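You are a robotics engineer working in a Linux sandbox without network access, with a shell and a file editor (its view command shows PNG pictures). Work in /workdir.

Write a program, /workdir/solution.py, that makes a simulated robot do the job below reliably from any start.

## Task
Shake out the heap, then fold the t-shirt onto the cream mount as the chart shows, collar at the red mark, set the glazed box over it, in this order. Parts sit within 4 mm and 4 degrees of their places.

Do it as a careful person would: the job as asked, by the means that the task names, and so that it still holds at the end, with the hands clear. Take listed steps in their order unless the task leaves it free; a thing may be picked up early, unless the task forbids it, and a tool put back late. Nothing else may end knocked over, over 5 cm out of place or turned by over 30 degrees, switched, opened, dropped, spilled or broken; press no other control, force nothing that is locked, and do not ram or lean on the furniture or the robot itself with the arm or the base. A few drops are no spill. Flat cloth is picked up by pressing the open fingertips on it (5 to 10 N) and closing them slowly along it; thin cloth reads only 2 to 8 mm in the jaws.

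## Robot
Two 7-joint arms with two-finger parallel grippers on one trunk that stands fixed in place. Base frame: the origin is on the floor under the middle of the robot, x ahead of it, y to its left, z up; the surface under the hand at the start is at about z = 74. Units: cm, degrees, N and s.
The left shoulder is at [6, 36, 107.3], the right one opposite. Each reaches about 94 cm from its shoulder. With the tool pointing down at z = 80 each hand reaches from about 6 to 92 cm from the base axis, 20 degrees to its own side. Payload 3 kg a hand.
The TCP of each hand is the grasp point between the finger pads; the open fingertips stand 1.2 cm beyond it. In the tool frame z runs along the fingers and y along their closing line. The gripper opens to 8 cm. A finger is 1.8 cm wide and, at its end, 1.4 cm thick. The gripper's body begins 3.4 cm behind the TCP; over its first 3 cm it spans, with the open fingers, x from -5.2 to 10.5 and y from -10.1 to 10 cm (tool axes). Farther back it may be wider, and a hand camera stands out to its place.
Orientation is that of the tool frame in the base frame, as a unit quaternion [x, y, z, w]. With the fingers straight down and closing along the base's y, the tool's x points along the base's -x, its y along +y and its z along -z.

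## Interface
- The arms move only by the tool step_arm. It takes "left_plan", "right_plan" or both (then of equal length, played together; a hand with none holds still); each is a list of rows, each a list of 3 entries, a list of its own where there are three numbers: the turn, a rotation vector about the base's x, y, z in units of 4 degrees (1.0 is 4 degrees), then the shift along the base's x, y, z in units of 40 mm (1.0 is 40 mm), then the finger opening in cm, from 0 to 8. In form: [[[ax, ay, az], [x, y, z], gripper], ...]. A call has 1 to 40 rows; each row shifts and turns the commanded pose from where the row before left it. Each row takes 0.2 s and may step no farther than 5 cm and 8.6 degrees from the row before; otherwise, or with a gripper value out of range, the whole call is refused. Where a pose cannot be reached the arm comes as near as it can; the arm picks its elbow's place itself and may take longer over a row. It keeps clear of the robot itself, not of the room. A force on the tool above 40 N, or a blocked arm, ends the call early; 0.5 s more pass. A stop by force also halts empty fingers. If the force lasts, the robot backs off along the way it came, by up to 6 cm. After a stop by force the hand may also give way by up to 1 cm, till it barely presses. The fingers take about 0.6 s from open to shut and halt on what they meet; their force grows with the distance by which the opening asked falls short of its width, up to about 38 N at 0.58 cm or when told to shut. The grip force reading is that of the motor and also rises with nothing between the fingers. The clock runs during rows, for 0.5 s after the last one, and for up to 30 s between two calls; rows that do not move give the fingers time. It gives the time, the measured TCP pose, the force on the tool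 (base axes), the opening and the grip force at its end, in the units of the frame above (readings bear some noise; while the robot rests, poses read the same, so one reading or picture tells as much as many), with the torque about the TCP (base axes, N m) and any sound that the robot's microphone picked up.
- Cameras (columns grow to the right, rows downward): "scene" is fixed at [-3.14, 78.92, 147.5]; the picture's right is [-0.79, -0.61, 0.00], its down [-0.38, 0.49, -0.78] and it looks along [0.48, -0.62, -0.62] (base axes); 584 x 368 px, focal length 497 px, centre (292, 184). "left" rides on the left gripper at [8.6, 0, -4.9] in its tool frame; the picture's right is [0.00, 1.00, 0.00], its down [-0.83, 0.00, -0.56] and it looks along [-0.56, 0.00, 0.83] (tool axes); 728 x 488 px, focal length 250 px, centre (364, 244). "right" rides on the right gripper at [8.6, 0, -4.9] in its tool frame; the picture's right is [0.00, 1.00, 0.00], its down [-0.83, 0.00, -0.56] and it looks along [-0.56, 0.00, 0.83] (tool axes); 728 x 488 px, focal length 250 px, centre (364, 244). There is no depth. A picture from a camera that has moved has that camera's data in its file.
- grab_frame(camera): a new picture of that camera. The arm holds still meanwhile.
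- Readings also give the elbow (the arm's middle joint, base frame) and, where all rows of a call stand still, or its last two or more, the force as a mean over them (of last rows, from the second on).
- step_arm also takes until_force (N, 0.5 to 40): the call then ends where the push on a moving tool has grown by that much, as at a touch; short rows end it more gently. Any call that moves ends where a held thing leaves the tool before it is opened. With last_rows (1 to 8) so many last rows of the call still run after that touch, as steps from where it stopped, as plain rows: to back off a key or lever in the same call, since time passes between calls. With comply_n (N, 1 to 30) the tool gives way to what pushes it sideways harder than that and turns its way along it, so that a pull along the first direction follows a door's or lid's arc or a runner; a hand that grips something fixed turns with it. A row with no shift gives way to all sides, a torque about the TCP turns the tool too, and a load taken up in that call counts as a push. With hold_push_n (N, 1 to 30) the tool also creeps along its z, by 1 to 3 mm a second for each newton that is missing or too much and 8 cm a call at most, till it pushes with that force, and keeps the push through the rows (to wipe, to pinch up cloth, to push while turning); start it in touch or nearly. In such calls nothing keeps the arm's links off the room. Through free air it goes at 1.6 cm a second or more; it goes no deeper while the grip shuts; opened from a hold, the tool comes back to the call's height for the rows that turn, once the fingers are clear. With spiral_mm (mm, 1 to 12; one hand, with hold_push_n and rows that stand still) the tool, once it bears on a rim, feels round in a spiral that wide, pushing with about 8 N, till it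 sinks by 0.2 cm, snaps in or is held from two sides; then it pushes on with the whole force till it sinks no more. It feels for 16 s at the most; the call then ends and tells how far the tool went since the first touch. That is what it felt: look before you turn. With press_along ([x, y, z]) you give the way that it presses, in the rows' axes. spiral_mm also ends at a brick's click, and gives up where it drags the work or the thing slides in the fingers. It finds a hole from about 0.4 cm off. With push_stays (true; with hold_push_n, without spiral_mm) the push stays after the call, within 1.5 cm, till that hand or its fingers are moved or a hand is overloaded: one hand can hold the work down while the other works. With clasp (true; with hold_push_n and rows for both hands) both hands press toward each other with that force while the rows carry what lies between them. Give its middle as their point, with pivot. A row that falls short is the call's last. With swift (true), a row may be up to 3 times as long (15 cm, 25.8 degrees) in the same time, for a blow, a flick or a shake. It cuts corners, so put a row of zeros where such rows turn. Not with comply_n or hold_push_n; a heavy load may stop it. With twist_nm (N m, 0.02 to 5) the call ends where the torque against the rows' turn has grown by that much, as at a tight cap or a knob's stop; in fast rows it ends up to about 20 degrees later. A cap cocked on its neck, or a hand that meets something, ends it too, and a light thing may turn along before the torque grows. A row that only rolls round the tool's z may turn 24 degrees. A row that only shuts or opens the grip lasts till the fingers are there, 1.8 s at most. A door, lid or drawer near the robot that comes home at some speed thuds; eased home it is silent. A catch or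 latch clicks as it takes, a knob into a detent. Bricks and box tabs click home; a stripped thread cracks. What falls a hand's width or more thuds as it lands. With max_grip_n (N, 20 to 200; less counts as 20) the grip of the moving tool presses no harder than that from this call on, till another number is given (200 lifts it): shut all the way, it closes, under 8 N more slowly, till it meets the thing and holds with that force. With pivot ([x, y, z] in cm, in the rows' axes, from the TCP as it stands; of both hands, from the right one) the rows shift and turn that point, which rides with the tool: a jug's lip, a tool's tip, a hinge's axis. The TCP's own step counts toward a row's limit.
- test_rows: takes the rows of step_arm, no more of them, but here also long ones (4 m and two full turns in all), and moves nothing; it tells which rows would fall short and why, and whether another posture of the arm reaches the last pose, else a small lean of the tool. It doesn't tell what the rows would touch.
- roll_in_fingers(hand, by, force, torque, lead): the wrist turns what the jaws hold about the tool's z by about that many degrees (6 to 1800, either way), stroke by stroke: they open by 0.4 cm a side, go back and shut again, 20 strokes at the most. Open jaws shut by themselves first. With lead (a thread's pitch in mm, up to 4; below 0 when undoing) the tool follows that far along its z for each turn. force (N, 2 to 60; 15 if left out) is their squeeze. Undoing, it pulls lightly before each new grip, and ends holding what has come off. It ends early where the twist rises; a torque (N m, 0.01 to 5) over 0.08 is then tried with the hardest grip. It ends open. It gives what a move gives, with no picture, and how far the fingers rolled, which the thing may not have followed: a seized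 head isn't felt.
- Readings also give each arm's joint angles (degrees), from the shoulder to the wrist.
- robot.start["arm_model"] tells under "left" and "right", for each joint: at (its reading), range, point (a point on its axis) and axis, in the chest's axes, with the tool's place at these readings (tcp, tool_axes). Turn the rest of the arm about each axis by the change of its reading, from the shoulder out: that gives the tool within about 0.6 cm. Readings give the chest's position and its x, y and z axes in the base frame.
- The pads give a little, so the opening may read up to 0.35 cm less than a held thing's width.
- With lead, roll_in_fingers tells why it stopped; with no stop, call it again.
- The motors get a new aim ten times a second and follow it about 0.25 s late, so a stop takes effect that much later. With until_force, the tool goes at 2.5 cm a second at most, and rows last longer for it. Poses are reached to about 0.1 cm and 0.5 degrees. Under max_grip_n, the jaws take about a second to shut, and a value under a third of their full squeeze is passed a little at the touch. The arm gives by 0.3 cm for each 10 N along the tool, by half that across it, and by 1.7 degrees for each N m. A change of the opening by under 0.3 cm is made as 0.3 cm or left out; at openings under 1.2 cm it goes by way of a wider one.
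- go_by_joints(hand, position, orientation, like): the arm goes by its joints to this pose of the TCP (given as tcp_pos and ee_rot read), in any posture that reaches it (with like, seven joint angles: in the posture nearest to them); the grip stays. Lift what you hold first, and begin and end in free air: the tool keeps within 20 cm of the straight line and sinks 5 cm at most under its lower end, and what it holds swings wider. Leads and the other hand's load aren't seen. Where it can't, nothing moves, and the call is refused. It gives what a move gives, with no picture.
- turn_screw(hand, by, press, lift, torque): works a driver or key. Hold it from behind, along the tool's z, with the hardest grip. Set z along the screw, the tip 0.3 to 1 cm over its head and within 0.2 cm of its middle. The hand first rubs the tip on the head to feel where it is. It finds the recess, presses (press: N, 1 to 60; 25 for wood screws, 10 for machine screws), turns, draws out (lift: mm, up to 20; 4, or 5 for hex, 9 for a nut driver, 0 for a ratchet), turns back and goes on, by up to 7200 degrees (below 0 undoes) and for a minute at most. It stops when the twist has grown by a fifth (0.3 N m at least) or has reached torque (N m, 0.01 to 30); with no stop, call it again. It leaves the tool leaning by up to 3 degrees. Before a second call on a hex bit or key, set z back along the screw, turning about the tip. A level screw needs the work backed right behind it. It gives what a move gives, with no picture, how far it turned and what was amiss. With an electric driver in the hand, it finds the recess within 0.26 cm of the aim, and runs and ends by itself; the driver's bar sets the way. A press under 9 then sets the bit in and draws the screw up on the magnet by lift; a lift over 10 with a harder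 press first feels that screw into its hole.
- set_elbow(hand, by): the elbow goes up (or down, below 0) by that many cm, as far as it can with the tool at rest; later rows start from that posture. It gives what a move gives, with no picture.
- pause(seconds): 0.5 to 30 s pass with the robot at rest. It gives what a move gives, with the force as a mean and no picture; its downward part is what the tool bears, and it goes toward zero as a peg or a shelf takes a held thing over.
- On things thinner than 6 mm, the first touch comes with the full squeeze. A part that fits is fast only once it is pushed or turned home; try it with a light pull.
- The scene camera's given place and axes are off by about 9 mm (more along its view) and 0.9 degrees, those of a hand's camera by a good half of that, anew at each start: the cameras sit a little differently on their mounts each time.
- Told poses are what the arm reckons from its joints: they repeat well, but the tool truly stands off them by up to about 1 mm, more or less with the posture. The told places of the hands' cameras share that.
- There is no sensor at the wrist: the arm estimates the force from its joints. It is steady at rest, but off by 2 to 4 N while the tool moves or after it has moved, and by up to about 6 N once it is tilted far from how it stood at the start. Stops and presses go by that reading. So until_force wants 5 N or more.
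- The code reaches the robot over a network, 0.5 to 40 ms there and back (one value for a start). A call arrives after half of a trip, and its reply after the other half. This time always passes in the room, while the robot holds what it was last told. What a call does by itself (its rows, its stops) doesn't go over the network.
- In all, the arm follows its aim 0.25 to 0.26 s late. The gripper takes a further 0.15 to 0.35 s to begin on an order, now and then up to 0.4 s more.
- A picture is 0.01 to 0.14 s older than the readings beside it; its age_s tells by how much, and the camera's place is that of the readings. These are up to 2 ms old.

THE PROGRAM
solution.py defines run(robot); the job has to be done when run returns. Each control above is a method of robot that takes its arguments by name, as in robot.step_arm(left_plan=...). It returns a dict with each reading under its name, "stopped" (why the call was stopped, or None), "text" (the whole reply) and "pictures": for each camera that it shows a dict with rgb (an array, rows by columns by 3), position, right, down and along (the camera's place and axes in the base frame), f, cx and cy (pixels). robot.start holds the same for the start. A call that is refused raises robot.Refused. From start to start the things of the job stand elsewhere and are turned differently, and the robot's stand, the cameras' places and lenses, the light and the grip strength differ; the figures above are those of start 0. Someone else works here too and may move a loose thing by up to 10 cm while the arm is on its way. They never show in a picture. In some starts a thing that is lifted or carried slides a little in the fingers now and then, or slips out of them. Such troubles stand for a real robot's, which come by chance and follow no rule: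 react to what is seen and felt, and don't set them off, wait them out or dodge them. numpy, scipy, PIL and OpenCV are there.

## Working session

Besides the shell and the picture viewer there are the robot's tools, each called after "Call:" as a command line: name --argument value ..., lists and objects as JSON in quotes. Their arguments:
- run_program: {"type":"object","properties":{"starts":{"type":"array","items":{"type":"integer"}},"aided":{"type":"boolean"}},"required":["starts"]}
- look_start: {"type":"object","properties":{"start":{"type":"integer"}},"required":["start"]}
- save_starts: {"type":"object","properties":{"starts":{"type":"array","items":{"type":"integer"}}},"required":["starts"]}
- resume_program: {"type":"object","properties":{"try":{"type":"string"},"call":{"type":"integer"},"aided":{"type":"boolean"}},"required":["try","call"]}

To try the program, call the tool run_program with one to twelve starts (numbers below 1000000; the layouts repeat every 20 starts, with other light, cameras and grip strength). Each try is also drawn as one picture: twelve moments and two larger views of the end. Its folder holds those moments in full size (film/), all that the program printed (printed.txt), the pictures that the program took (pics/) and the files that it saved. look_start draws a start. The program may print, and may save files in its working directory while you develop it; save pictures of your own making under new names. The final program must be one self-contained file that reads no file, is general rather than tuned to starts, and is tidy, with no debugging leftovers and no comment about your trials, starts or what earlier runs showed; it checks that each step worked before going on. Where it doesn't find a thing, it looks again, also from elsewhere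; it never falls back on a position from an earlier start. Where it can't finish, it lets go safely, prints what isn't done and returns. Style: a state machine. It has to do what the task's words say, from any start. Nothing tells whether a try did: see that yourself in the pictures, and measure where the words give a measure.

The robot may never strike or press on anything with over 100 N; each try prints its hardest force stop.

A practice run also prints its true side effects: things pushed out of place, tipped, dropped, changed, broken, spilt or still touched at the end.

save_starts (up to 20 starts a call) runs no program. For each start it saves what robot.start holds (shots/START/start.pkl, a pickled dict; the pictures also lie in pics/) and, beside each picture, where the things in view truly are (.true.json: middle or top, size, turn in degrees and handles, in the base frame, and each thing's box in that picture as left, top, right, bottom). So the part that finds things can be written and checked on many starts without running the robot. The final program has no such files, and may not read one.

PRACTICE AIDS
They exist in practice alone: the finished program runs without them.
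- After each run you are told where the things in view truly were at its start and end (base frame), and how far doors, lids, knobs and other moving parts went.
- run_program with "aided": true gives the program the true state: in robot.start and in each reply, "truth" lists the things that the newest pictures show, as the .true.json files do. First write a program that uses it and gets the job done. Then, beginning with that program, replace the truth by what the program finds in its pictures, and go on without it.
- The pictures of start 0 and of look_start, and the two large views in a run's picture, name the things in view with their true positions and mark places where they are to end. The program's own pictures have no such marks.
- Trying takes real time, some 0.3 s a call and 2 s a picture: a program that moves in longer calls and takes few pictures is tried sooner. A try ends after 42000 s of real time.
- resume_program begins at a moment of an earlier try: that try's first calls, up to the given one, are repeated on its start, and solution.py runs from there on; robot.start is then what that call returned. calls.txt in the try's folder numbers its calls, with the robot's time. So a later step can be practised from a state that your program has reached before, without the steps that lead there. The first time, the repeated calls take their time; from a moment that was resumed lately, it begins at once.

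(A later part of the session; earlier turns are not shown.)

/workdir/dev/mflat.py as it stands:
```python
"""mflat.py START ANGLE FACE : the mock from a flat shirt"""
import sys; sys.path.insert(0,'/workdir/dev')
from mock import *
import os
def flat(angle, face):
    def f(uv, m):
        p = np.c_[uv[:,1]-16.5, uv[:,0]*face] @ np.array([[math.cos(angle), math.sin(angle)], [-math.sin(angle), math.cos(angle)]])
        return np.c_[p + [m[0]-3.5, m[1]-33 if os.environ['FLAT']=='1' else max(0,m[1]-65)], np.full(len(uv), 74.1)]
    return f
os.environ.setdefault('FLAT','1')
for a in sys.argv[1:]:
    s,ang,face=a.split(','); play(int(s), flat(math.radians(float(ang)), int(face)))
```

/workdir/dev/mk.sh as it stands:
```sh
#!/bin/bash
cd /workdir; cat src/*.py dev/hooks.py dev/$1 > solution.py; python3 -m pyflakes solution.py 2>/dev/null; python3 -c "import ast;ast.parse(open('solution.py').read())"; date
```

```bash
cd /workdir; cat src/f_shirt.py
```

```text
    # ---- handling cloth

    def rest(self, hand):
        return {hand: pose((self.front + 22, self.middle + 44 * SIDE[hand]), TABLE + 30, 0)}

    def see_shirt(self, height=0.4):
        """The shirt's outline from above where it was left, else from other places along the table."""
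        for y in (self.shirt_y, self.middle + 30, self.middle, self.mount.centre[1]):
            hand = "left" if y > self.middle + 12 else "right"
            view = self.look(hand, camera_over((self.front + 15, y), TABLE + 38), **self.rest(OTHER[hand]))
            shape = Shape(view, TABLE + height, self.far + 2)
            if shape.whole:
                self.shirt_y = y
                return shape
        raise Trouble("the shirt is not to be seen")

    def overreach(self, *poses):
        """By how much a hand in these poses would reach into the chart or the parked box."""
        x, y, z = np.vstack([where[:3] + tool(*where[3:]).apply(GRIPPER_BODY) for where in poses]).T
        limit = self.far + 0.36 * (z - TABLE)
        at_box = (z < self.box.z + 0.6) & (y < self.box.centre[1] + BOX_SIZE[0] / 2 + 2)
        limit = np.where(at_box, np.minimum(limit, self.box.centre[0] - BOX_SIZE[1] / 2), limit)
        return np.where(y < self.mount.centre[1] - 4, x + 1.0 - limit, -100.0).max()

    def drawn_in(self, bite):
        """The bite, moved toward the robot where the hand would otherwise reach too far."""
        return replace(bite, spot=bite.spot - [max(0.0, self.overreach(bite.pose(lift=-0.6))), 0])

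    def approach(self, bites):
        """Queues the way to above the bites; two hands come in from their own sides."""
        arms, hovers = self.arms, {hand: bite.pose(lift=6) for hand, bite in bites.items()}
        opening = max(bite.opening for bite in bites.values())
        if len(bites) == 1:
            (hand, hover), = hovers.items()
            return self.travel({hand: moved(hover, z=6), **self.rest(OTHER[hand])}, opening).line(hovers)
        apart = max(0.0, 13 - (hovers["left"] - hovers["right"])[1] / 2)
        arms.line({hand: within_reach(hand, moved(p, y=apart * SIDE[hand], z=2)) for hand, p in hovers.items()}, opening, 4.9, 8.5)
        return arms.line(hovers, step=4, turn=8)

    def choose(self, options, then=None):
        """The first set of bites that the hands can reach, together with the move that is to follow."""
        options = [bites for bites in options if self.overreach(*(bite.pose(lift=-0.6) for bite in bites.values())) < 0.1]
        self.untwist()
        if any(len(bites) == 2 for bites in options):
            self.spread_elbows()
        for bites in options:
            self.approach(bites).line({hand: bite.pose(lift=-0.6) for hand, bite in bites.items()})
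            if then:
                then()
            if self.arms.reachable():
                return bites
        raise Trouble("the hands can't get at the cloth")

    def pinch(self, bites, shape=None):
        """Presses the fingers on the cloth and shuts them slowly; with a shape, first checks that it still lies so."""
        arms, hands = self.arms, list(bites)
        self.approach(bites)
        if shape:
            arms.still(hands).play()
            if not all(shape.matches(self.view(hand), bite.spot) for hand, bite in bites.items()):
                raise Trouble("the shirt is no longer where it was seen")
        arms.line({hand: bite.pose(lift=1.5) for hand, bite in bites.items()}, step=3.5)
        arms.line({hand: bite.pose() for hand, bite in bites.items()}).play()
        arms.still(hands, rows=3)
        for gap in np.linspace(arms.gap[hands[0]], 0, (6 if shape else self.ROWS) + 1)[1:]:
            arms.still(hands, gap)
        try:
            arms.still(hands).send(hold_push_n=7)
        except Trouble:  # a stop by force halts the fingers
            arms.shift(hands, z=0.2).still(hands, gap=0).send()
        for _ in range(3):
            if any(arms.read(hand, "finger_force") < 12 and arms.read(hand, "finger_gap") > 0.08 for hand in hands):
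                arms.still(hands, gap=0).send()
        self.check_hold(hands)

    def check_hold(self, hands):
        if any(self.arms.read(hand, "finger_gap") < 0.08 for hand in hands):
            raise Trouble("the cloth is not between the fingers")

    def leave(self, hands, wipe=(0, 0), opening=2.6):
        """Queues rows that open the fingers a little, wipe the pinched edge flat, and take the hands up and apart."""
        arms, apart = self.arms, 9 * (len(hands) - 1)
        arms.still(hands, gap=opening).shift(hands, step=1.3, x=wipe[0], y=wipe[1]).shift(hands, step=1.5, z=3)
        return arms.line({hand: within_reach(hand, moved(arms.pose[hand], y=apart * SIDE[hand], z=8)) for hand in hands}, step=4.9)

    def let_go(self, hands, wipe=(0, 0), opening=2.6):
        self.check_hold(hands)
        self.leave(hands, wipe, opening).send()

    def shake(self, hands):
        self.arms.still(hands)
        for way in (5, -10, 10, -5):
            self.arms.row({hand: moved(self.arms.pose[hand], z=way) for hand in hands})
        self.arms.still(hands).play()
        self.check_hold(hands)

    def loose_bites(self, hand, tip, pointing):
        """Ways to pinch up a tip of the cloth, with what each costs in straying from the best one."""
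        spot = tip - 3.2 * heading(pointing)
        spot[0] = max(spot[0], self.front + 2)
        on_mount = (np.abs(self.mount.local(spot)) < np.array(MOUNT_SIZE) / 2 + 4).all()
        for yaw in (0, 45, 90, 135):
            outward = wrap(90 - yaw * SIDE[hand], 180, pointing)
            bite = self.drawn_in(Bite(spot, outward, -yaw * SIDE[hand], opening=4.5, floor=MOUNT_TOP if on_mount else TABLE))
            yield abs(outward - pointing) + 0.4 * yaw + 20 * norm(bite.spot - spot), bite

    def pair_at(self, x, z, span, yaw=0.0, lean=0.0):
        """Both hands side by side over the middle of the work place; lean takes the wrists away from the robot."""
        pitch, roll = lean * heading(yaw)
        return {hand: pose((x, self.middle + side * span / 2), z, -side * yaw, pitch, -side * roll) for hand, side in SIDE.items()}

    def farthest_pair(self, limit, *rest):
        """The pair of poses at this x, or as far out as the chart and the box allow."""
        return self.pair_at(limit - max(0.0, self.overreach(*self.pair_at(limit, *rest).values())), *rest)

    def hang_pair(self, x, z, stretch, yaw, lean):
        """Queues the way up to where the cloth hangs between the hands; returns the distance between them."""
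        arms = self.arms
        span = norm((arms.pose["left"] - arms.pose["right"])[:2]) + stretch
        arms.shift(HANDS, step=3.5, x=max(0.0, 31 - min(p[0] for p in arms.pose.values())), z=6)
        arms.line(self.pair_at(x, z, span, yaw, lean))
        return span

    # ---- spreading the shirt

    def sort_out(self):
        """Looks at the shirt and picks the move that brings it nearer to lying flat and face down."""
        self.shape = shape = self.see_shirt(0.6 if self.lifts else 1.5)
        self.folds = {}
        if self.tail is None:
            return self.shake_out
        if self.tail == LENGTHWISE:
            if self.lies_flat(shape):
                return self.turn_over if shape.star > 2 else self.fold_sides
            self.tips = [shape.corner(250), shape.corner(110)]
        else:
            self.hem = shape.hem()
            if self.hem and self.hem_tries < 2:
                return self.lay_by_hem
            tip = shape.corner(self.tail)
            other = shape.outline[norm(shape.outline - tip[0]).argmax()]
            self.tips = sorted([tip, shape.corner(angle_of(other - tip[0]), other)], key=lambda corner: corner[0][1])
        return self.spread if self.spreads < 3 and norm(self.tips[0][0] - self.tips[1][0]) > 28 else self.shake_out

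    def lies_flat(self, shape):
        self.frame, short, misfit = fit_shirt(shape, {}, self.front)
        sleeves = shape.extent(self.frame, 1, 17, 34)
        return (max(misfit) < 1.5 and abs(short) < 2.5 and abs(self.frame.yaw - 180) < 12
                and min(-sleeves[0], sleeves[1]) > SHIRT_HALF_WIDTH + 1.4)

    def shake_out(self):
        """Lifts the shirt by a tip, shakes it and trails it along the table, so that its lowest corner comes out."""
        arms, shape = self.arms, self.shape
        ways = [self.tail] if self.tail else (90, 135, 180, 225, 270)
        tip, pointing = max((shape.corner(way) for way in ways), key=lambda corner: norm(corner[0] - shape.centre))
        hand = "left" if tip[1] > self.middle else "right"
        options = sorted(self.loose_bites(hand, tip, pointing), key=lambda option: option[0])
        self.pinch(self.choose({hand: bite} for _, bite in options))
        side, x = SIDE[hand], self.front + 17
        self.lifts, self.spreads, self.hem_tries, self.tail = self.lifts + 1, 0, 0, 90 * side
        arms.line({hand: moved(arms.pose[hand], x=0.3 * (x - arms.pose[hand][0]), z=12)}, step=4)
        arms.line({hand: pose((x, self.middle + 22 * side), TABLE + 45, -60 * side, 15)})
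        self.shake([hand])
        self.shirt_y = self.middle
        arms.shift([hand], z=-4).line({hand: pose((x, self.middle - 18 * side), TABLE + 2.5, -90 * side)}, step=5.5).play()
        self.let_go([hand])
        return self.sort_out

    def spread(self):
        """Hangs the shirt from its last lowest corner and the one farthest from that; in the end these are the sleeves."""
        arms, (right, left) = self.arms, self.tips
        options = sorted(product(self.loose_bites("left", *left), self.loose_bites("right", *right)), key=lambda o: o[0][0] + o[1][0])
        self.spreads += 1

        def hang():
            return self.hang_pair(self.front + 16, TABLE + 37, 1.2, 0, 10)

        self.pinch(self.choose(({"left": a, "right": b} for (_, a), (_, b) in options), hang))
        self.lifts, self.hem_tries, self.tail, span = self.lifts + 1, 0, 180, hang()
        self.shake(HANDS)
        self.shirt_y = self.middle
        arms.line(self.pair_at(self.front + 2, TABLE + 28, span, lean=25)).still(HANDS)
        arms.line(self.farthest_pair(self.front + 28.5, TABLE + 2.5, span, 0, 5), step=4.5).play()
        self.let_go(HANDS)
        return self.sort_out

    def hem_bites(self, depth):
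        corners, outward = self.hem
        corners = sorted(corners, key=lambda tip: -tip[1])
        for hand, tip, other in zip(HANDS, corners, corners[::-1]):
            along = wrap(angle_of(tip - other), near=outward)
            spot = tip - depth * heading(outward) - 1.5 * heading(along)
            spot[0] = max(spot[0], self.front + 1.3)
            yield hand, Bite(spot, outward, -90 * SIDE[hand], opening=depth + 1.2)

    def lay_by_hem(self):
        """Hangs the shirt from its hem, shakes it and lays it away from the robot."""
        arms, yaw = self.arms, 90
        self.hem_tries += 1

        def hang():
            return self.hang_pair(self.front + 13, TABLE + 39, 0.7, yaw, 15)

        def lay(span):
            end = self.farthest_pair(self.front + 32, TABLE + 2.3, span, yaw, -18)
            start = max(19.5, end["left"][0] - self.RUN)
            arms.line(self.pair_at(start, TABLE + 36, span, yaw, 25), step=4).still(HANDS)
            arms.line(self.pair_at(start + self.SLANT, TABLE + 25, span, yaw, 22), step=4)
            return arms.line(end, step=4)

        self.pinch(self.choose((dict(self.hem_bites(depth)) for depth in (2.5, 4)), lambda: lay(hang())))
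        self.lifts, self.spreads, self.tail, span = self.lifts + 1, 0, LENGTHWISE, hang()
        self.shake(HANDS)
        lay(span).play()
        self.let_go(HANDS)
        return self.sort_out

    def side_bites(self, side):
        """Ways to take one side of the flat shirt: one hand at the sleeve's tip, the other at the hem's corner."""
        shape, frame = self.shape, self.frame
        outward, own = frame.yaw + 90 * side, "right" if side > 0 else "left"

        def spot(v, depth):
            return frame.world((v, shape.extent(frame, 1, v - 1, v + 1)[side > 0] - side * depth))

        tip = shape.corner(outward, frame.world((24, side * 18)), 9)[0]
        sleeve = Bite(spot(np.clip(frame.local(tip)[0], 22.5, 26), 2.8), outward, 0, opening=3.6)
        for hand, lean in product((own, OTHER[own]), (10, 17, 3)):
            yield {hand: sleeve, OTHER[hand]: self.drawn_in(Bite(spot(2.0, 2.3), outward, 0, lean, 3.6))}

    def turn_side(self, side, aside):
        """Queues the way of the pinched side: up till the shirt hangs, and down toward the other side."""
        arms, hangs, ends = self.arms, {}, {}
        hem = self.front + 32 - max(0.0, self.overreach(pose((self.front + 30, self.middle), TABLE + 2, 0, 10)))
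        for hand, start in arms.pose.items():
            v, u = self.frame.local(start) * [1, side] - [0, 1.8]
            hangs[hand] = pose((hem - v, self.middle - side * aside), TABLE + 21 + u, 0, np.interp(hem - v, [30, 36, 45], [12, 0, 8]))
            ends[hand] = pose((hem - v, self.middle + side * (22 - aside + u)), TABLE + 2.1, 0, min(start[4], 10))
        return arms.shift(HANDS, step=3.5, z=5).line(hangs, step=5.5).still(HANDS).line(ends, step=4)

    def turn_over(self):
        """The shirt lies face up: lifts it by its left side and lays it down toward the right."""
        wipe = (0, -2.5)
        self.pinch(self.choose(self.side_bites(-1), lambda: self.turn_side(-1, 18) and self.leave(HANDS, wipe)), self.shape)
        self.lifts += 1
        self.turn_side(-1, 18).play()
        self.let_go(HANDS, wipe)
        return self.sort_out

    # ---- folding

    def fold_over(self, crease, inward, landing, lean=0.0):
        """Queues arcs that carry the pinched cloth over a crease to its mirror image, ending at the landing height."""
        starts = self.arms.pose
        radii = {hand: (crease - start[:2]) @ heading(inward) for hand, start in starts.items()}
        rows = max(8, math.ceil(1.1 * max(radii.values())))
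        for share in np.arange(1, rows + 1) / rows:
            cos, sin = heading(180 * share)
            self.arms.row({hand: starts[hand] + [*(radius * max(2 * share, 1 - cos) * heading(inward)),
                                                 0.8 * radius * sin + (landing - starts[hand][2]) * min(1, 3 * share),
                                                 0, 0, SIDE[hand] * lean * max(0.0, 2 * share - 1)]
                           for hand, radius in radii.items()})
        return self.arms

    def fold_sides(self):
        """Folds one side in with its sleeve, the better spread one first."""
        self.shape = shape = self.see_shirt()
        self.frame, short, misfit = frame, _, _ = fit_shirt(shape, self.folds, self.front)
        self.note("sides", shape, frame, short, misfit, shape.extent(frame, 1, 17, 34))
        if max(misfit) > 2.2 or abs(short) > 3:
            return self.sort_out
        if len(self.folds) == 2:
            return self.fold_top
        side = -next(iter(self.folds)) if self.folds else 1 if sum(shape.extent(frame, 1, 17, 34)) > 0 else -1
        outward, half = heading(frame.yaw + 90 * side), FOLDED_SIZE[1] / 2
        pull = 0.0 if self.folds else self.PULL  # draws the other sleeve's tip out from under it

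        def fold():
            if pull:
                self.arms.shift(HANDS, step=1.5, x=pull * outward[0], y=pull * outward[1], z=0.7)
            crease = frame.world((0, side * (half + SHUT_DRAG + pull)))
            return self.fold_over(crease, angle_of(-outward), TABLE + 2.1 + 0.3 * len(self.folds))

        self.pinch(self.choose(self.side_bites(side), lambda: fold() and self.leave(HANDS, -3 * outward)), shape)
        self.folds[side] = half
        fold().play()
        self.let_go(HANDS, -3 * outward)
        return self.fold_sides

    def fold_top(self):
        """Turns the upper half over onto the lower one; the hands lean back as they land, to stay clear of the chart."""
        arms, shape, frame = self.arms, self.shape, self.frame
        low, high = shape.extent(frame, 1, 26, 29)
        inward, shoulders = -heading(frame.yaw), np.interp(6, *zip(*SHIRT_TOP))

        def bites(gap, lean):
            for hand, side in SIDE.items():
                across = (low + high) / 2 - side * gap / 2
                v = min(shape.extent(frame, 0, across - 1, across + 1)[1] - 2.6, frame.world((0, across))[0] - self.front - 1.3)
                yield hand, Bite(frame.world((v, across)), frame.yaw, -90 * side, -lean, layers=3)

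        def fold():
            crease, landing = frame.world((shoulders / 2 + 2.2, 0)), TABLE + 3.3
            ends = [p + [*(2 * ((crease - p[:2]) @ inward) * inward), landing - p[2], 0, 0, 18 * SIDE[hand]] for hand, p in arms.pose.items()]
            return self.fold_over(crease - inward * max(0.0, self.overreach(*ends)) / 2, frame.yaw + 180, landing, 18)

        def wipe():
            return inward * np.clip(-self.overreach(*arms.pose.values()), 0, 2)

        gap = np.clip(high - low - 3, 11, 12.5)
        options = (dict(bites(gap + wider, lean)) for wider, lean in ((0, 8), (0.7, 5), (0, 13), (1.2, 9)))
        self.pinch(self.choose(options, lambda: fold() and self.leave(HANDS, wipe())), shape)
        fold().play()
        self.let_go(HANDS, wipe())
        return self.carry_shirt

    def carry_shirt(self):
        """Draws the folded shirt by its edge along the table and up onto the mount."""
        arms, depth = self.arms, 3.0
        self.mount = self.find("left", find_mount, self.mount.centre, 31, "mount", **self.rest("right"))[0]
        mount = replace(self.mount, yaw=wrap(self.mount.yaw, 180))
        shape = self.see_shirt(1.2)
        packet, excess = fit_packet(shape, 0, TABLE)
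        self.note("packet", shape, packet, excess)
        if np.abs(np.subtract(packet.size, FOLDED_SIZE)).max() > 6:
            return self.sort_out
        if self.CARRY < 2:
            lift, held = (3.6, 5.6)[self.CARRY], np.array([0.5, packet.size[1] / 2 - depth])
            self.pinch(self.choose([{"left": Bite(packet.world(held), packet.yaw + 90, 0, opening=4.6, layers=7)}]), shape)
            goal = mount.world(held)
            arms.line({"left": pose((goal[0], packet.centre[1] + 22), TABLE + lift, mount.yaw)}, step=2)
            arms.line({"left": pose(goal - (0, 24), TABLE + lift + 0.8, mount.yaw)}, step=2.5).play()
            self.note("on the way")
            arms.line({"left": pose(goal - (0, 12), TABLE + lift + 1.5, mount.yaw)}, step=1.5).play()
            self.note("on the step")
            arms.line({"left": pose(goal + (0, 0.6), MOUNT_TOP + 3.2, mount.yaw)}, step=1.5)
            arms.line({"left": pose(goal, MOUNT_TOP + 2.0, mount.yaw)}, step=0.7).play()
        else:
            held, lift = packet.size[0] / 2 - depth, 4.2
            self.pinch(self.choose([{"left": Bite(packet.world((-held, 0)), packet.yaw + 180, -90, opening=4.6, layers=7)}]), shape)
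            axle, lead = mount.world((2.5, 0)), held + 2.5
            start = arms.pose["left"]
            for share in np.linspace(0, 1, 12)[1:]:
                y = start[1] + 30 * share
                arms.row({"left": pose((np.interp(share, [0, 0.3, 1], [start[0], start[0] - 1, axle[0]]), y), TABLE + np.interp(share, [0, 0.2], [2.5, lift]),
                                       np.interp(share, [0, 0.85], [start[3], -180]))})
            arms.line({"left": pose(axle + (0, lead - 24), TABLE + lift + 0.8, -180)}, step=2.5).play()
            self.note("on the way")
            arms.line({"left": pose(axle + (0, lead - 12), TABLE + lift + 1.5, -180)}, step=1.5)
            arms.line({"left": pose(axle + (0, lead), MOUNT_TOP + 3.0, -180)}, step=1.5).play()
            self.note("on the step")
            for angle in np.linspace(90, 180, 14)[1:]:
                arms.row({"left": pose(axle + lead * heading(angle), MOUNT_TOP + 2.4, angle - 270)})
            arms.shift(["left"], z=-0.4).play()
        self.shirt_y, self.nudges = mount.centre[1], 0
        self.let_go(["left"], opening=5)
        return self.centre_shirt

    def centre_shirt(self):
        """Checks the folded shirt on the mount, and slides it under the fingertips till it lies square in the middle."""
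        arms = self.arms
        self.mount, view = self.find("left", find_mount, self.mount.centre, 31, "mount")
        mount = replace(self.mount, yaw=wrap(self.mount.yaw, 180))
        shape = Shape(view, MOUNT_TOP + 1.2, mount.centre[0] + 15)
        packet, excess = fit_packet(shape, mount.yaw, MOUNT_TOP)
        self.note("on mount", shape, packet, excess, mount.local(packet.centre))
        if norm(packet.centre - mount.centre) < 0.3 and abs(packet.yaw - mount.yaw) < 2.5 or self.nudges >= 3:
            return self.fetch_box
        self.nudges += 1
        self.travel({"left": pose(packet.centre, MOUNT_TOP + 3.6, packet.yaw)}, gap=8).play()
        arms.still(["left"], rows=5).line({"left": pose(mount.centre, arms.pose["left"][2], mount.yaw)}, step=0.4, turn=2.5)
        arms.still(["left"]).send(hold_push_n=self.PRESS)
        arms.shift(["left"], step=2, z=4).play()
        return self.centre_shirt
```

```bash
cd /workdir; dev/mk.sh exp_c.py; cd dev; FLAT=2 timeout 500 python3 mflat.py 0,180,1 100,180,-1 2>&1 | tail -40
```

```text
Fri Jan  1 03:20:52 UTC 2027
t=41.6 w=2   flat? #39 A841 star0 (56.7 -0.0 y179.9 s0.0x0.0) 1.6 [0.1, 0.5, 0.0] [-18.6, 18.6] top 74.1
t=42.5 w=2   sides #41 A855 star0 (56.9 0.0 y179.9 s0.0x0.0) 1.3 [0.1, 0.3, 0.0] [-18.8, 18.8] top 74.1
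t=66.9 w=3   sides #61 A634 star0 (57.4 -1.8 y177.3 s0.0x0.0) 1.5 [0.4, 0.9, 0.4] [-18.2, 6.9] top 76.1
t=90.9 w=4   sides #81 A479 star0 (57.3 -0.5 y179.9 s0.0x0.0) 1.7 [0.5, 0.7, 0.3] [-8.0, 7.1] top 76.1
t=115.4 w=5 fold_top #99
t=119.6 w=6   packet #103 A272 star5 (48.7 0.3 y-4.8 s15.5x17.8) 2.0 top 76.1
t=140.0 w=7 carry_shirt #121
t=141.1 w=7   on mount #123 A298 star7 (45.3 53.8 y57.1 s18.3x17.5) 3.5 [1.3, -4.7] top 78.3
t=153.5 w=8   on mount #128 A299 star7 (45.4 53.7 y57.4 s18.3x17.2) 3.5 [1.4, -4.8] top 78.3
t=165.9 w=8   on mount #133 A298 star7 (45.3 53.8 y57.5 s18.2x17.5) 3.6 [1.3, -4.7] top 78.3
t=178.5 w=8   on mount #138 A299 star7 (45.3 53.8 y57.1 s18.3x17.5) 3.5 [1.3, -4.7] top 78.3
t=193.9 w=9 fetch_box #146
t=227.1 w=9 set_box #161
   seated? [44.   58.49] -0.19 [82.33 81.97 82.19 81.83]
t=230.4 w=9 check_box #167
== mock 0 sim 230 s, awake 37 s, real 10 s, calls 163 [44.02, 58.57, 78.63] -90.2 [44.  58.5 75. ]
t=41.6 w=2   flat? #39 A841 star14 (56.7 0.0 y179.9 s0.0x0.0) 1.6 [0.1, 0.5, 0.0] [-18.6, 18.6] top 74.1
t=66.1 w=3 turn_over #57
t=68.6 w=3   flat? #59 A841 star0 (56.7 -4.7 y173.9 s0.0x0.0) 1.6 [0.1, 0.4, 0.2] [-18.7, 17.7] top 74.1
t=69.5 w=3   sides #61 A851 star0 (56.8 -4.7 y173.9 s0.0x0.0) 1.4 [0.1, 0.4, 0.2] [-18.9, 17.9] top 74.1
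t=94.5 w=4   sides #81 A674 star0 (58.2 2.3 y176.5 s0.0x0.0) 1.6 [0.2, 0.4, 0.3] [-7.9, 18.7] top 75.9
t=118.7 w=6   sides #101 A480 star0 (58.2 2.1 y175.6 s0.0x0.0) 1.8 [0.3, 0.7, 0.3] [-8.3, 7.3] top 75.9
t=143.0 w=7 fold_top #119
t=147.2 w=7   packet #123 A253 star13 (48.5 3.2 y1.7 s16.0x15.8) 1.8 top 76.0
t=169.8 w=9 carry_shirt #141
t=171.7 w=9   on mount #143 A166 star0 (46.5 56.4 y4.9 s14.1x13.8) 0.7 [2.5, -2.1] top 78.1
t=180.9 w=9   on mount #148 A167 star0 (46.6 56.5 y4.9 s14.0x13.8) 0.9 [2.6, -2.0] top 78.1
t=190.1 w=10   on mount #153 A166 star0 (46.6 56.5 y4.9 s14.0x13.8) 0.9 [2.6, -2.0] top 78.1
t=199.3 w=10   on mount #158 A166 star0 (46.6 56.5 y4.9 s14.0x13.8) 0.9 [2.6, -2.0] top 78.1
t=214.7 w=10 fetch_box #166
t=247.9 w=11 set_box #181
   seated? [43.99 58.5 ] -0.21 [82.35 81.99 82.19 81.83]
t=251.2 w=11 check_box #187
== mock 100 sim 251 s, awake 50 s, real 12 s, calls 182 [44.01, 58.58, 78.63] -90.2 [44.  58.5 75. ]
```

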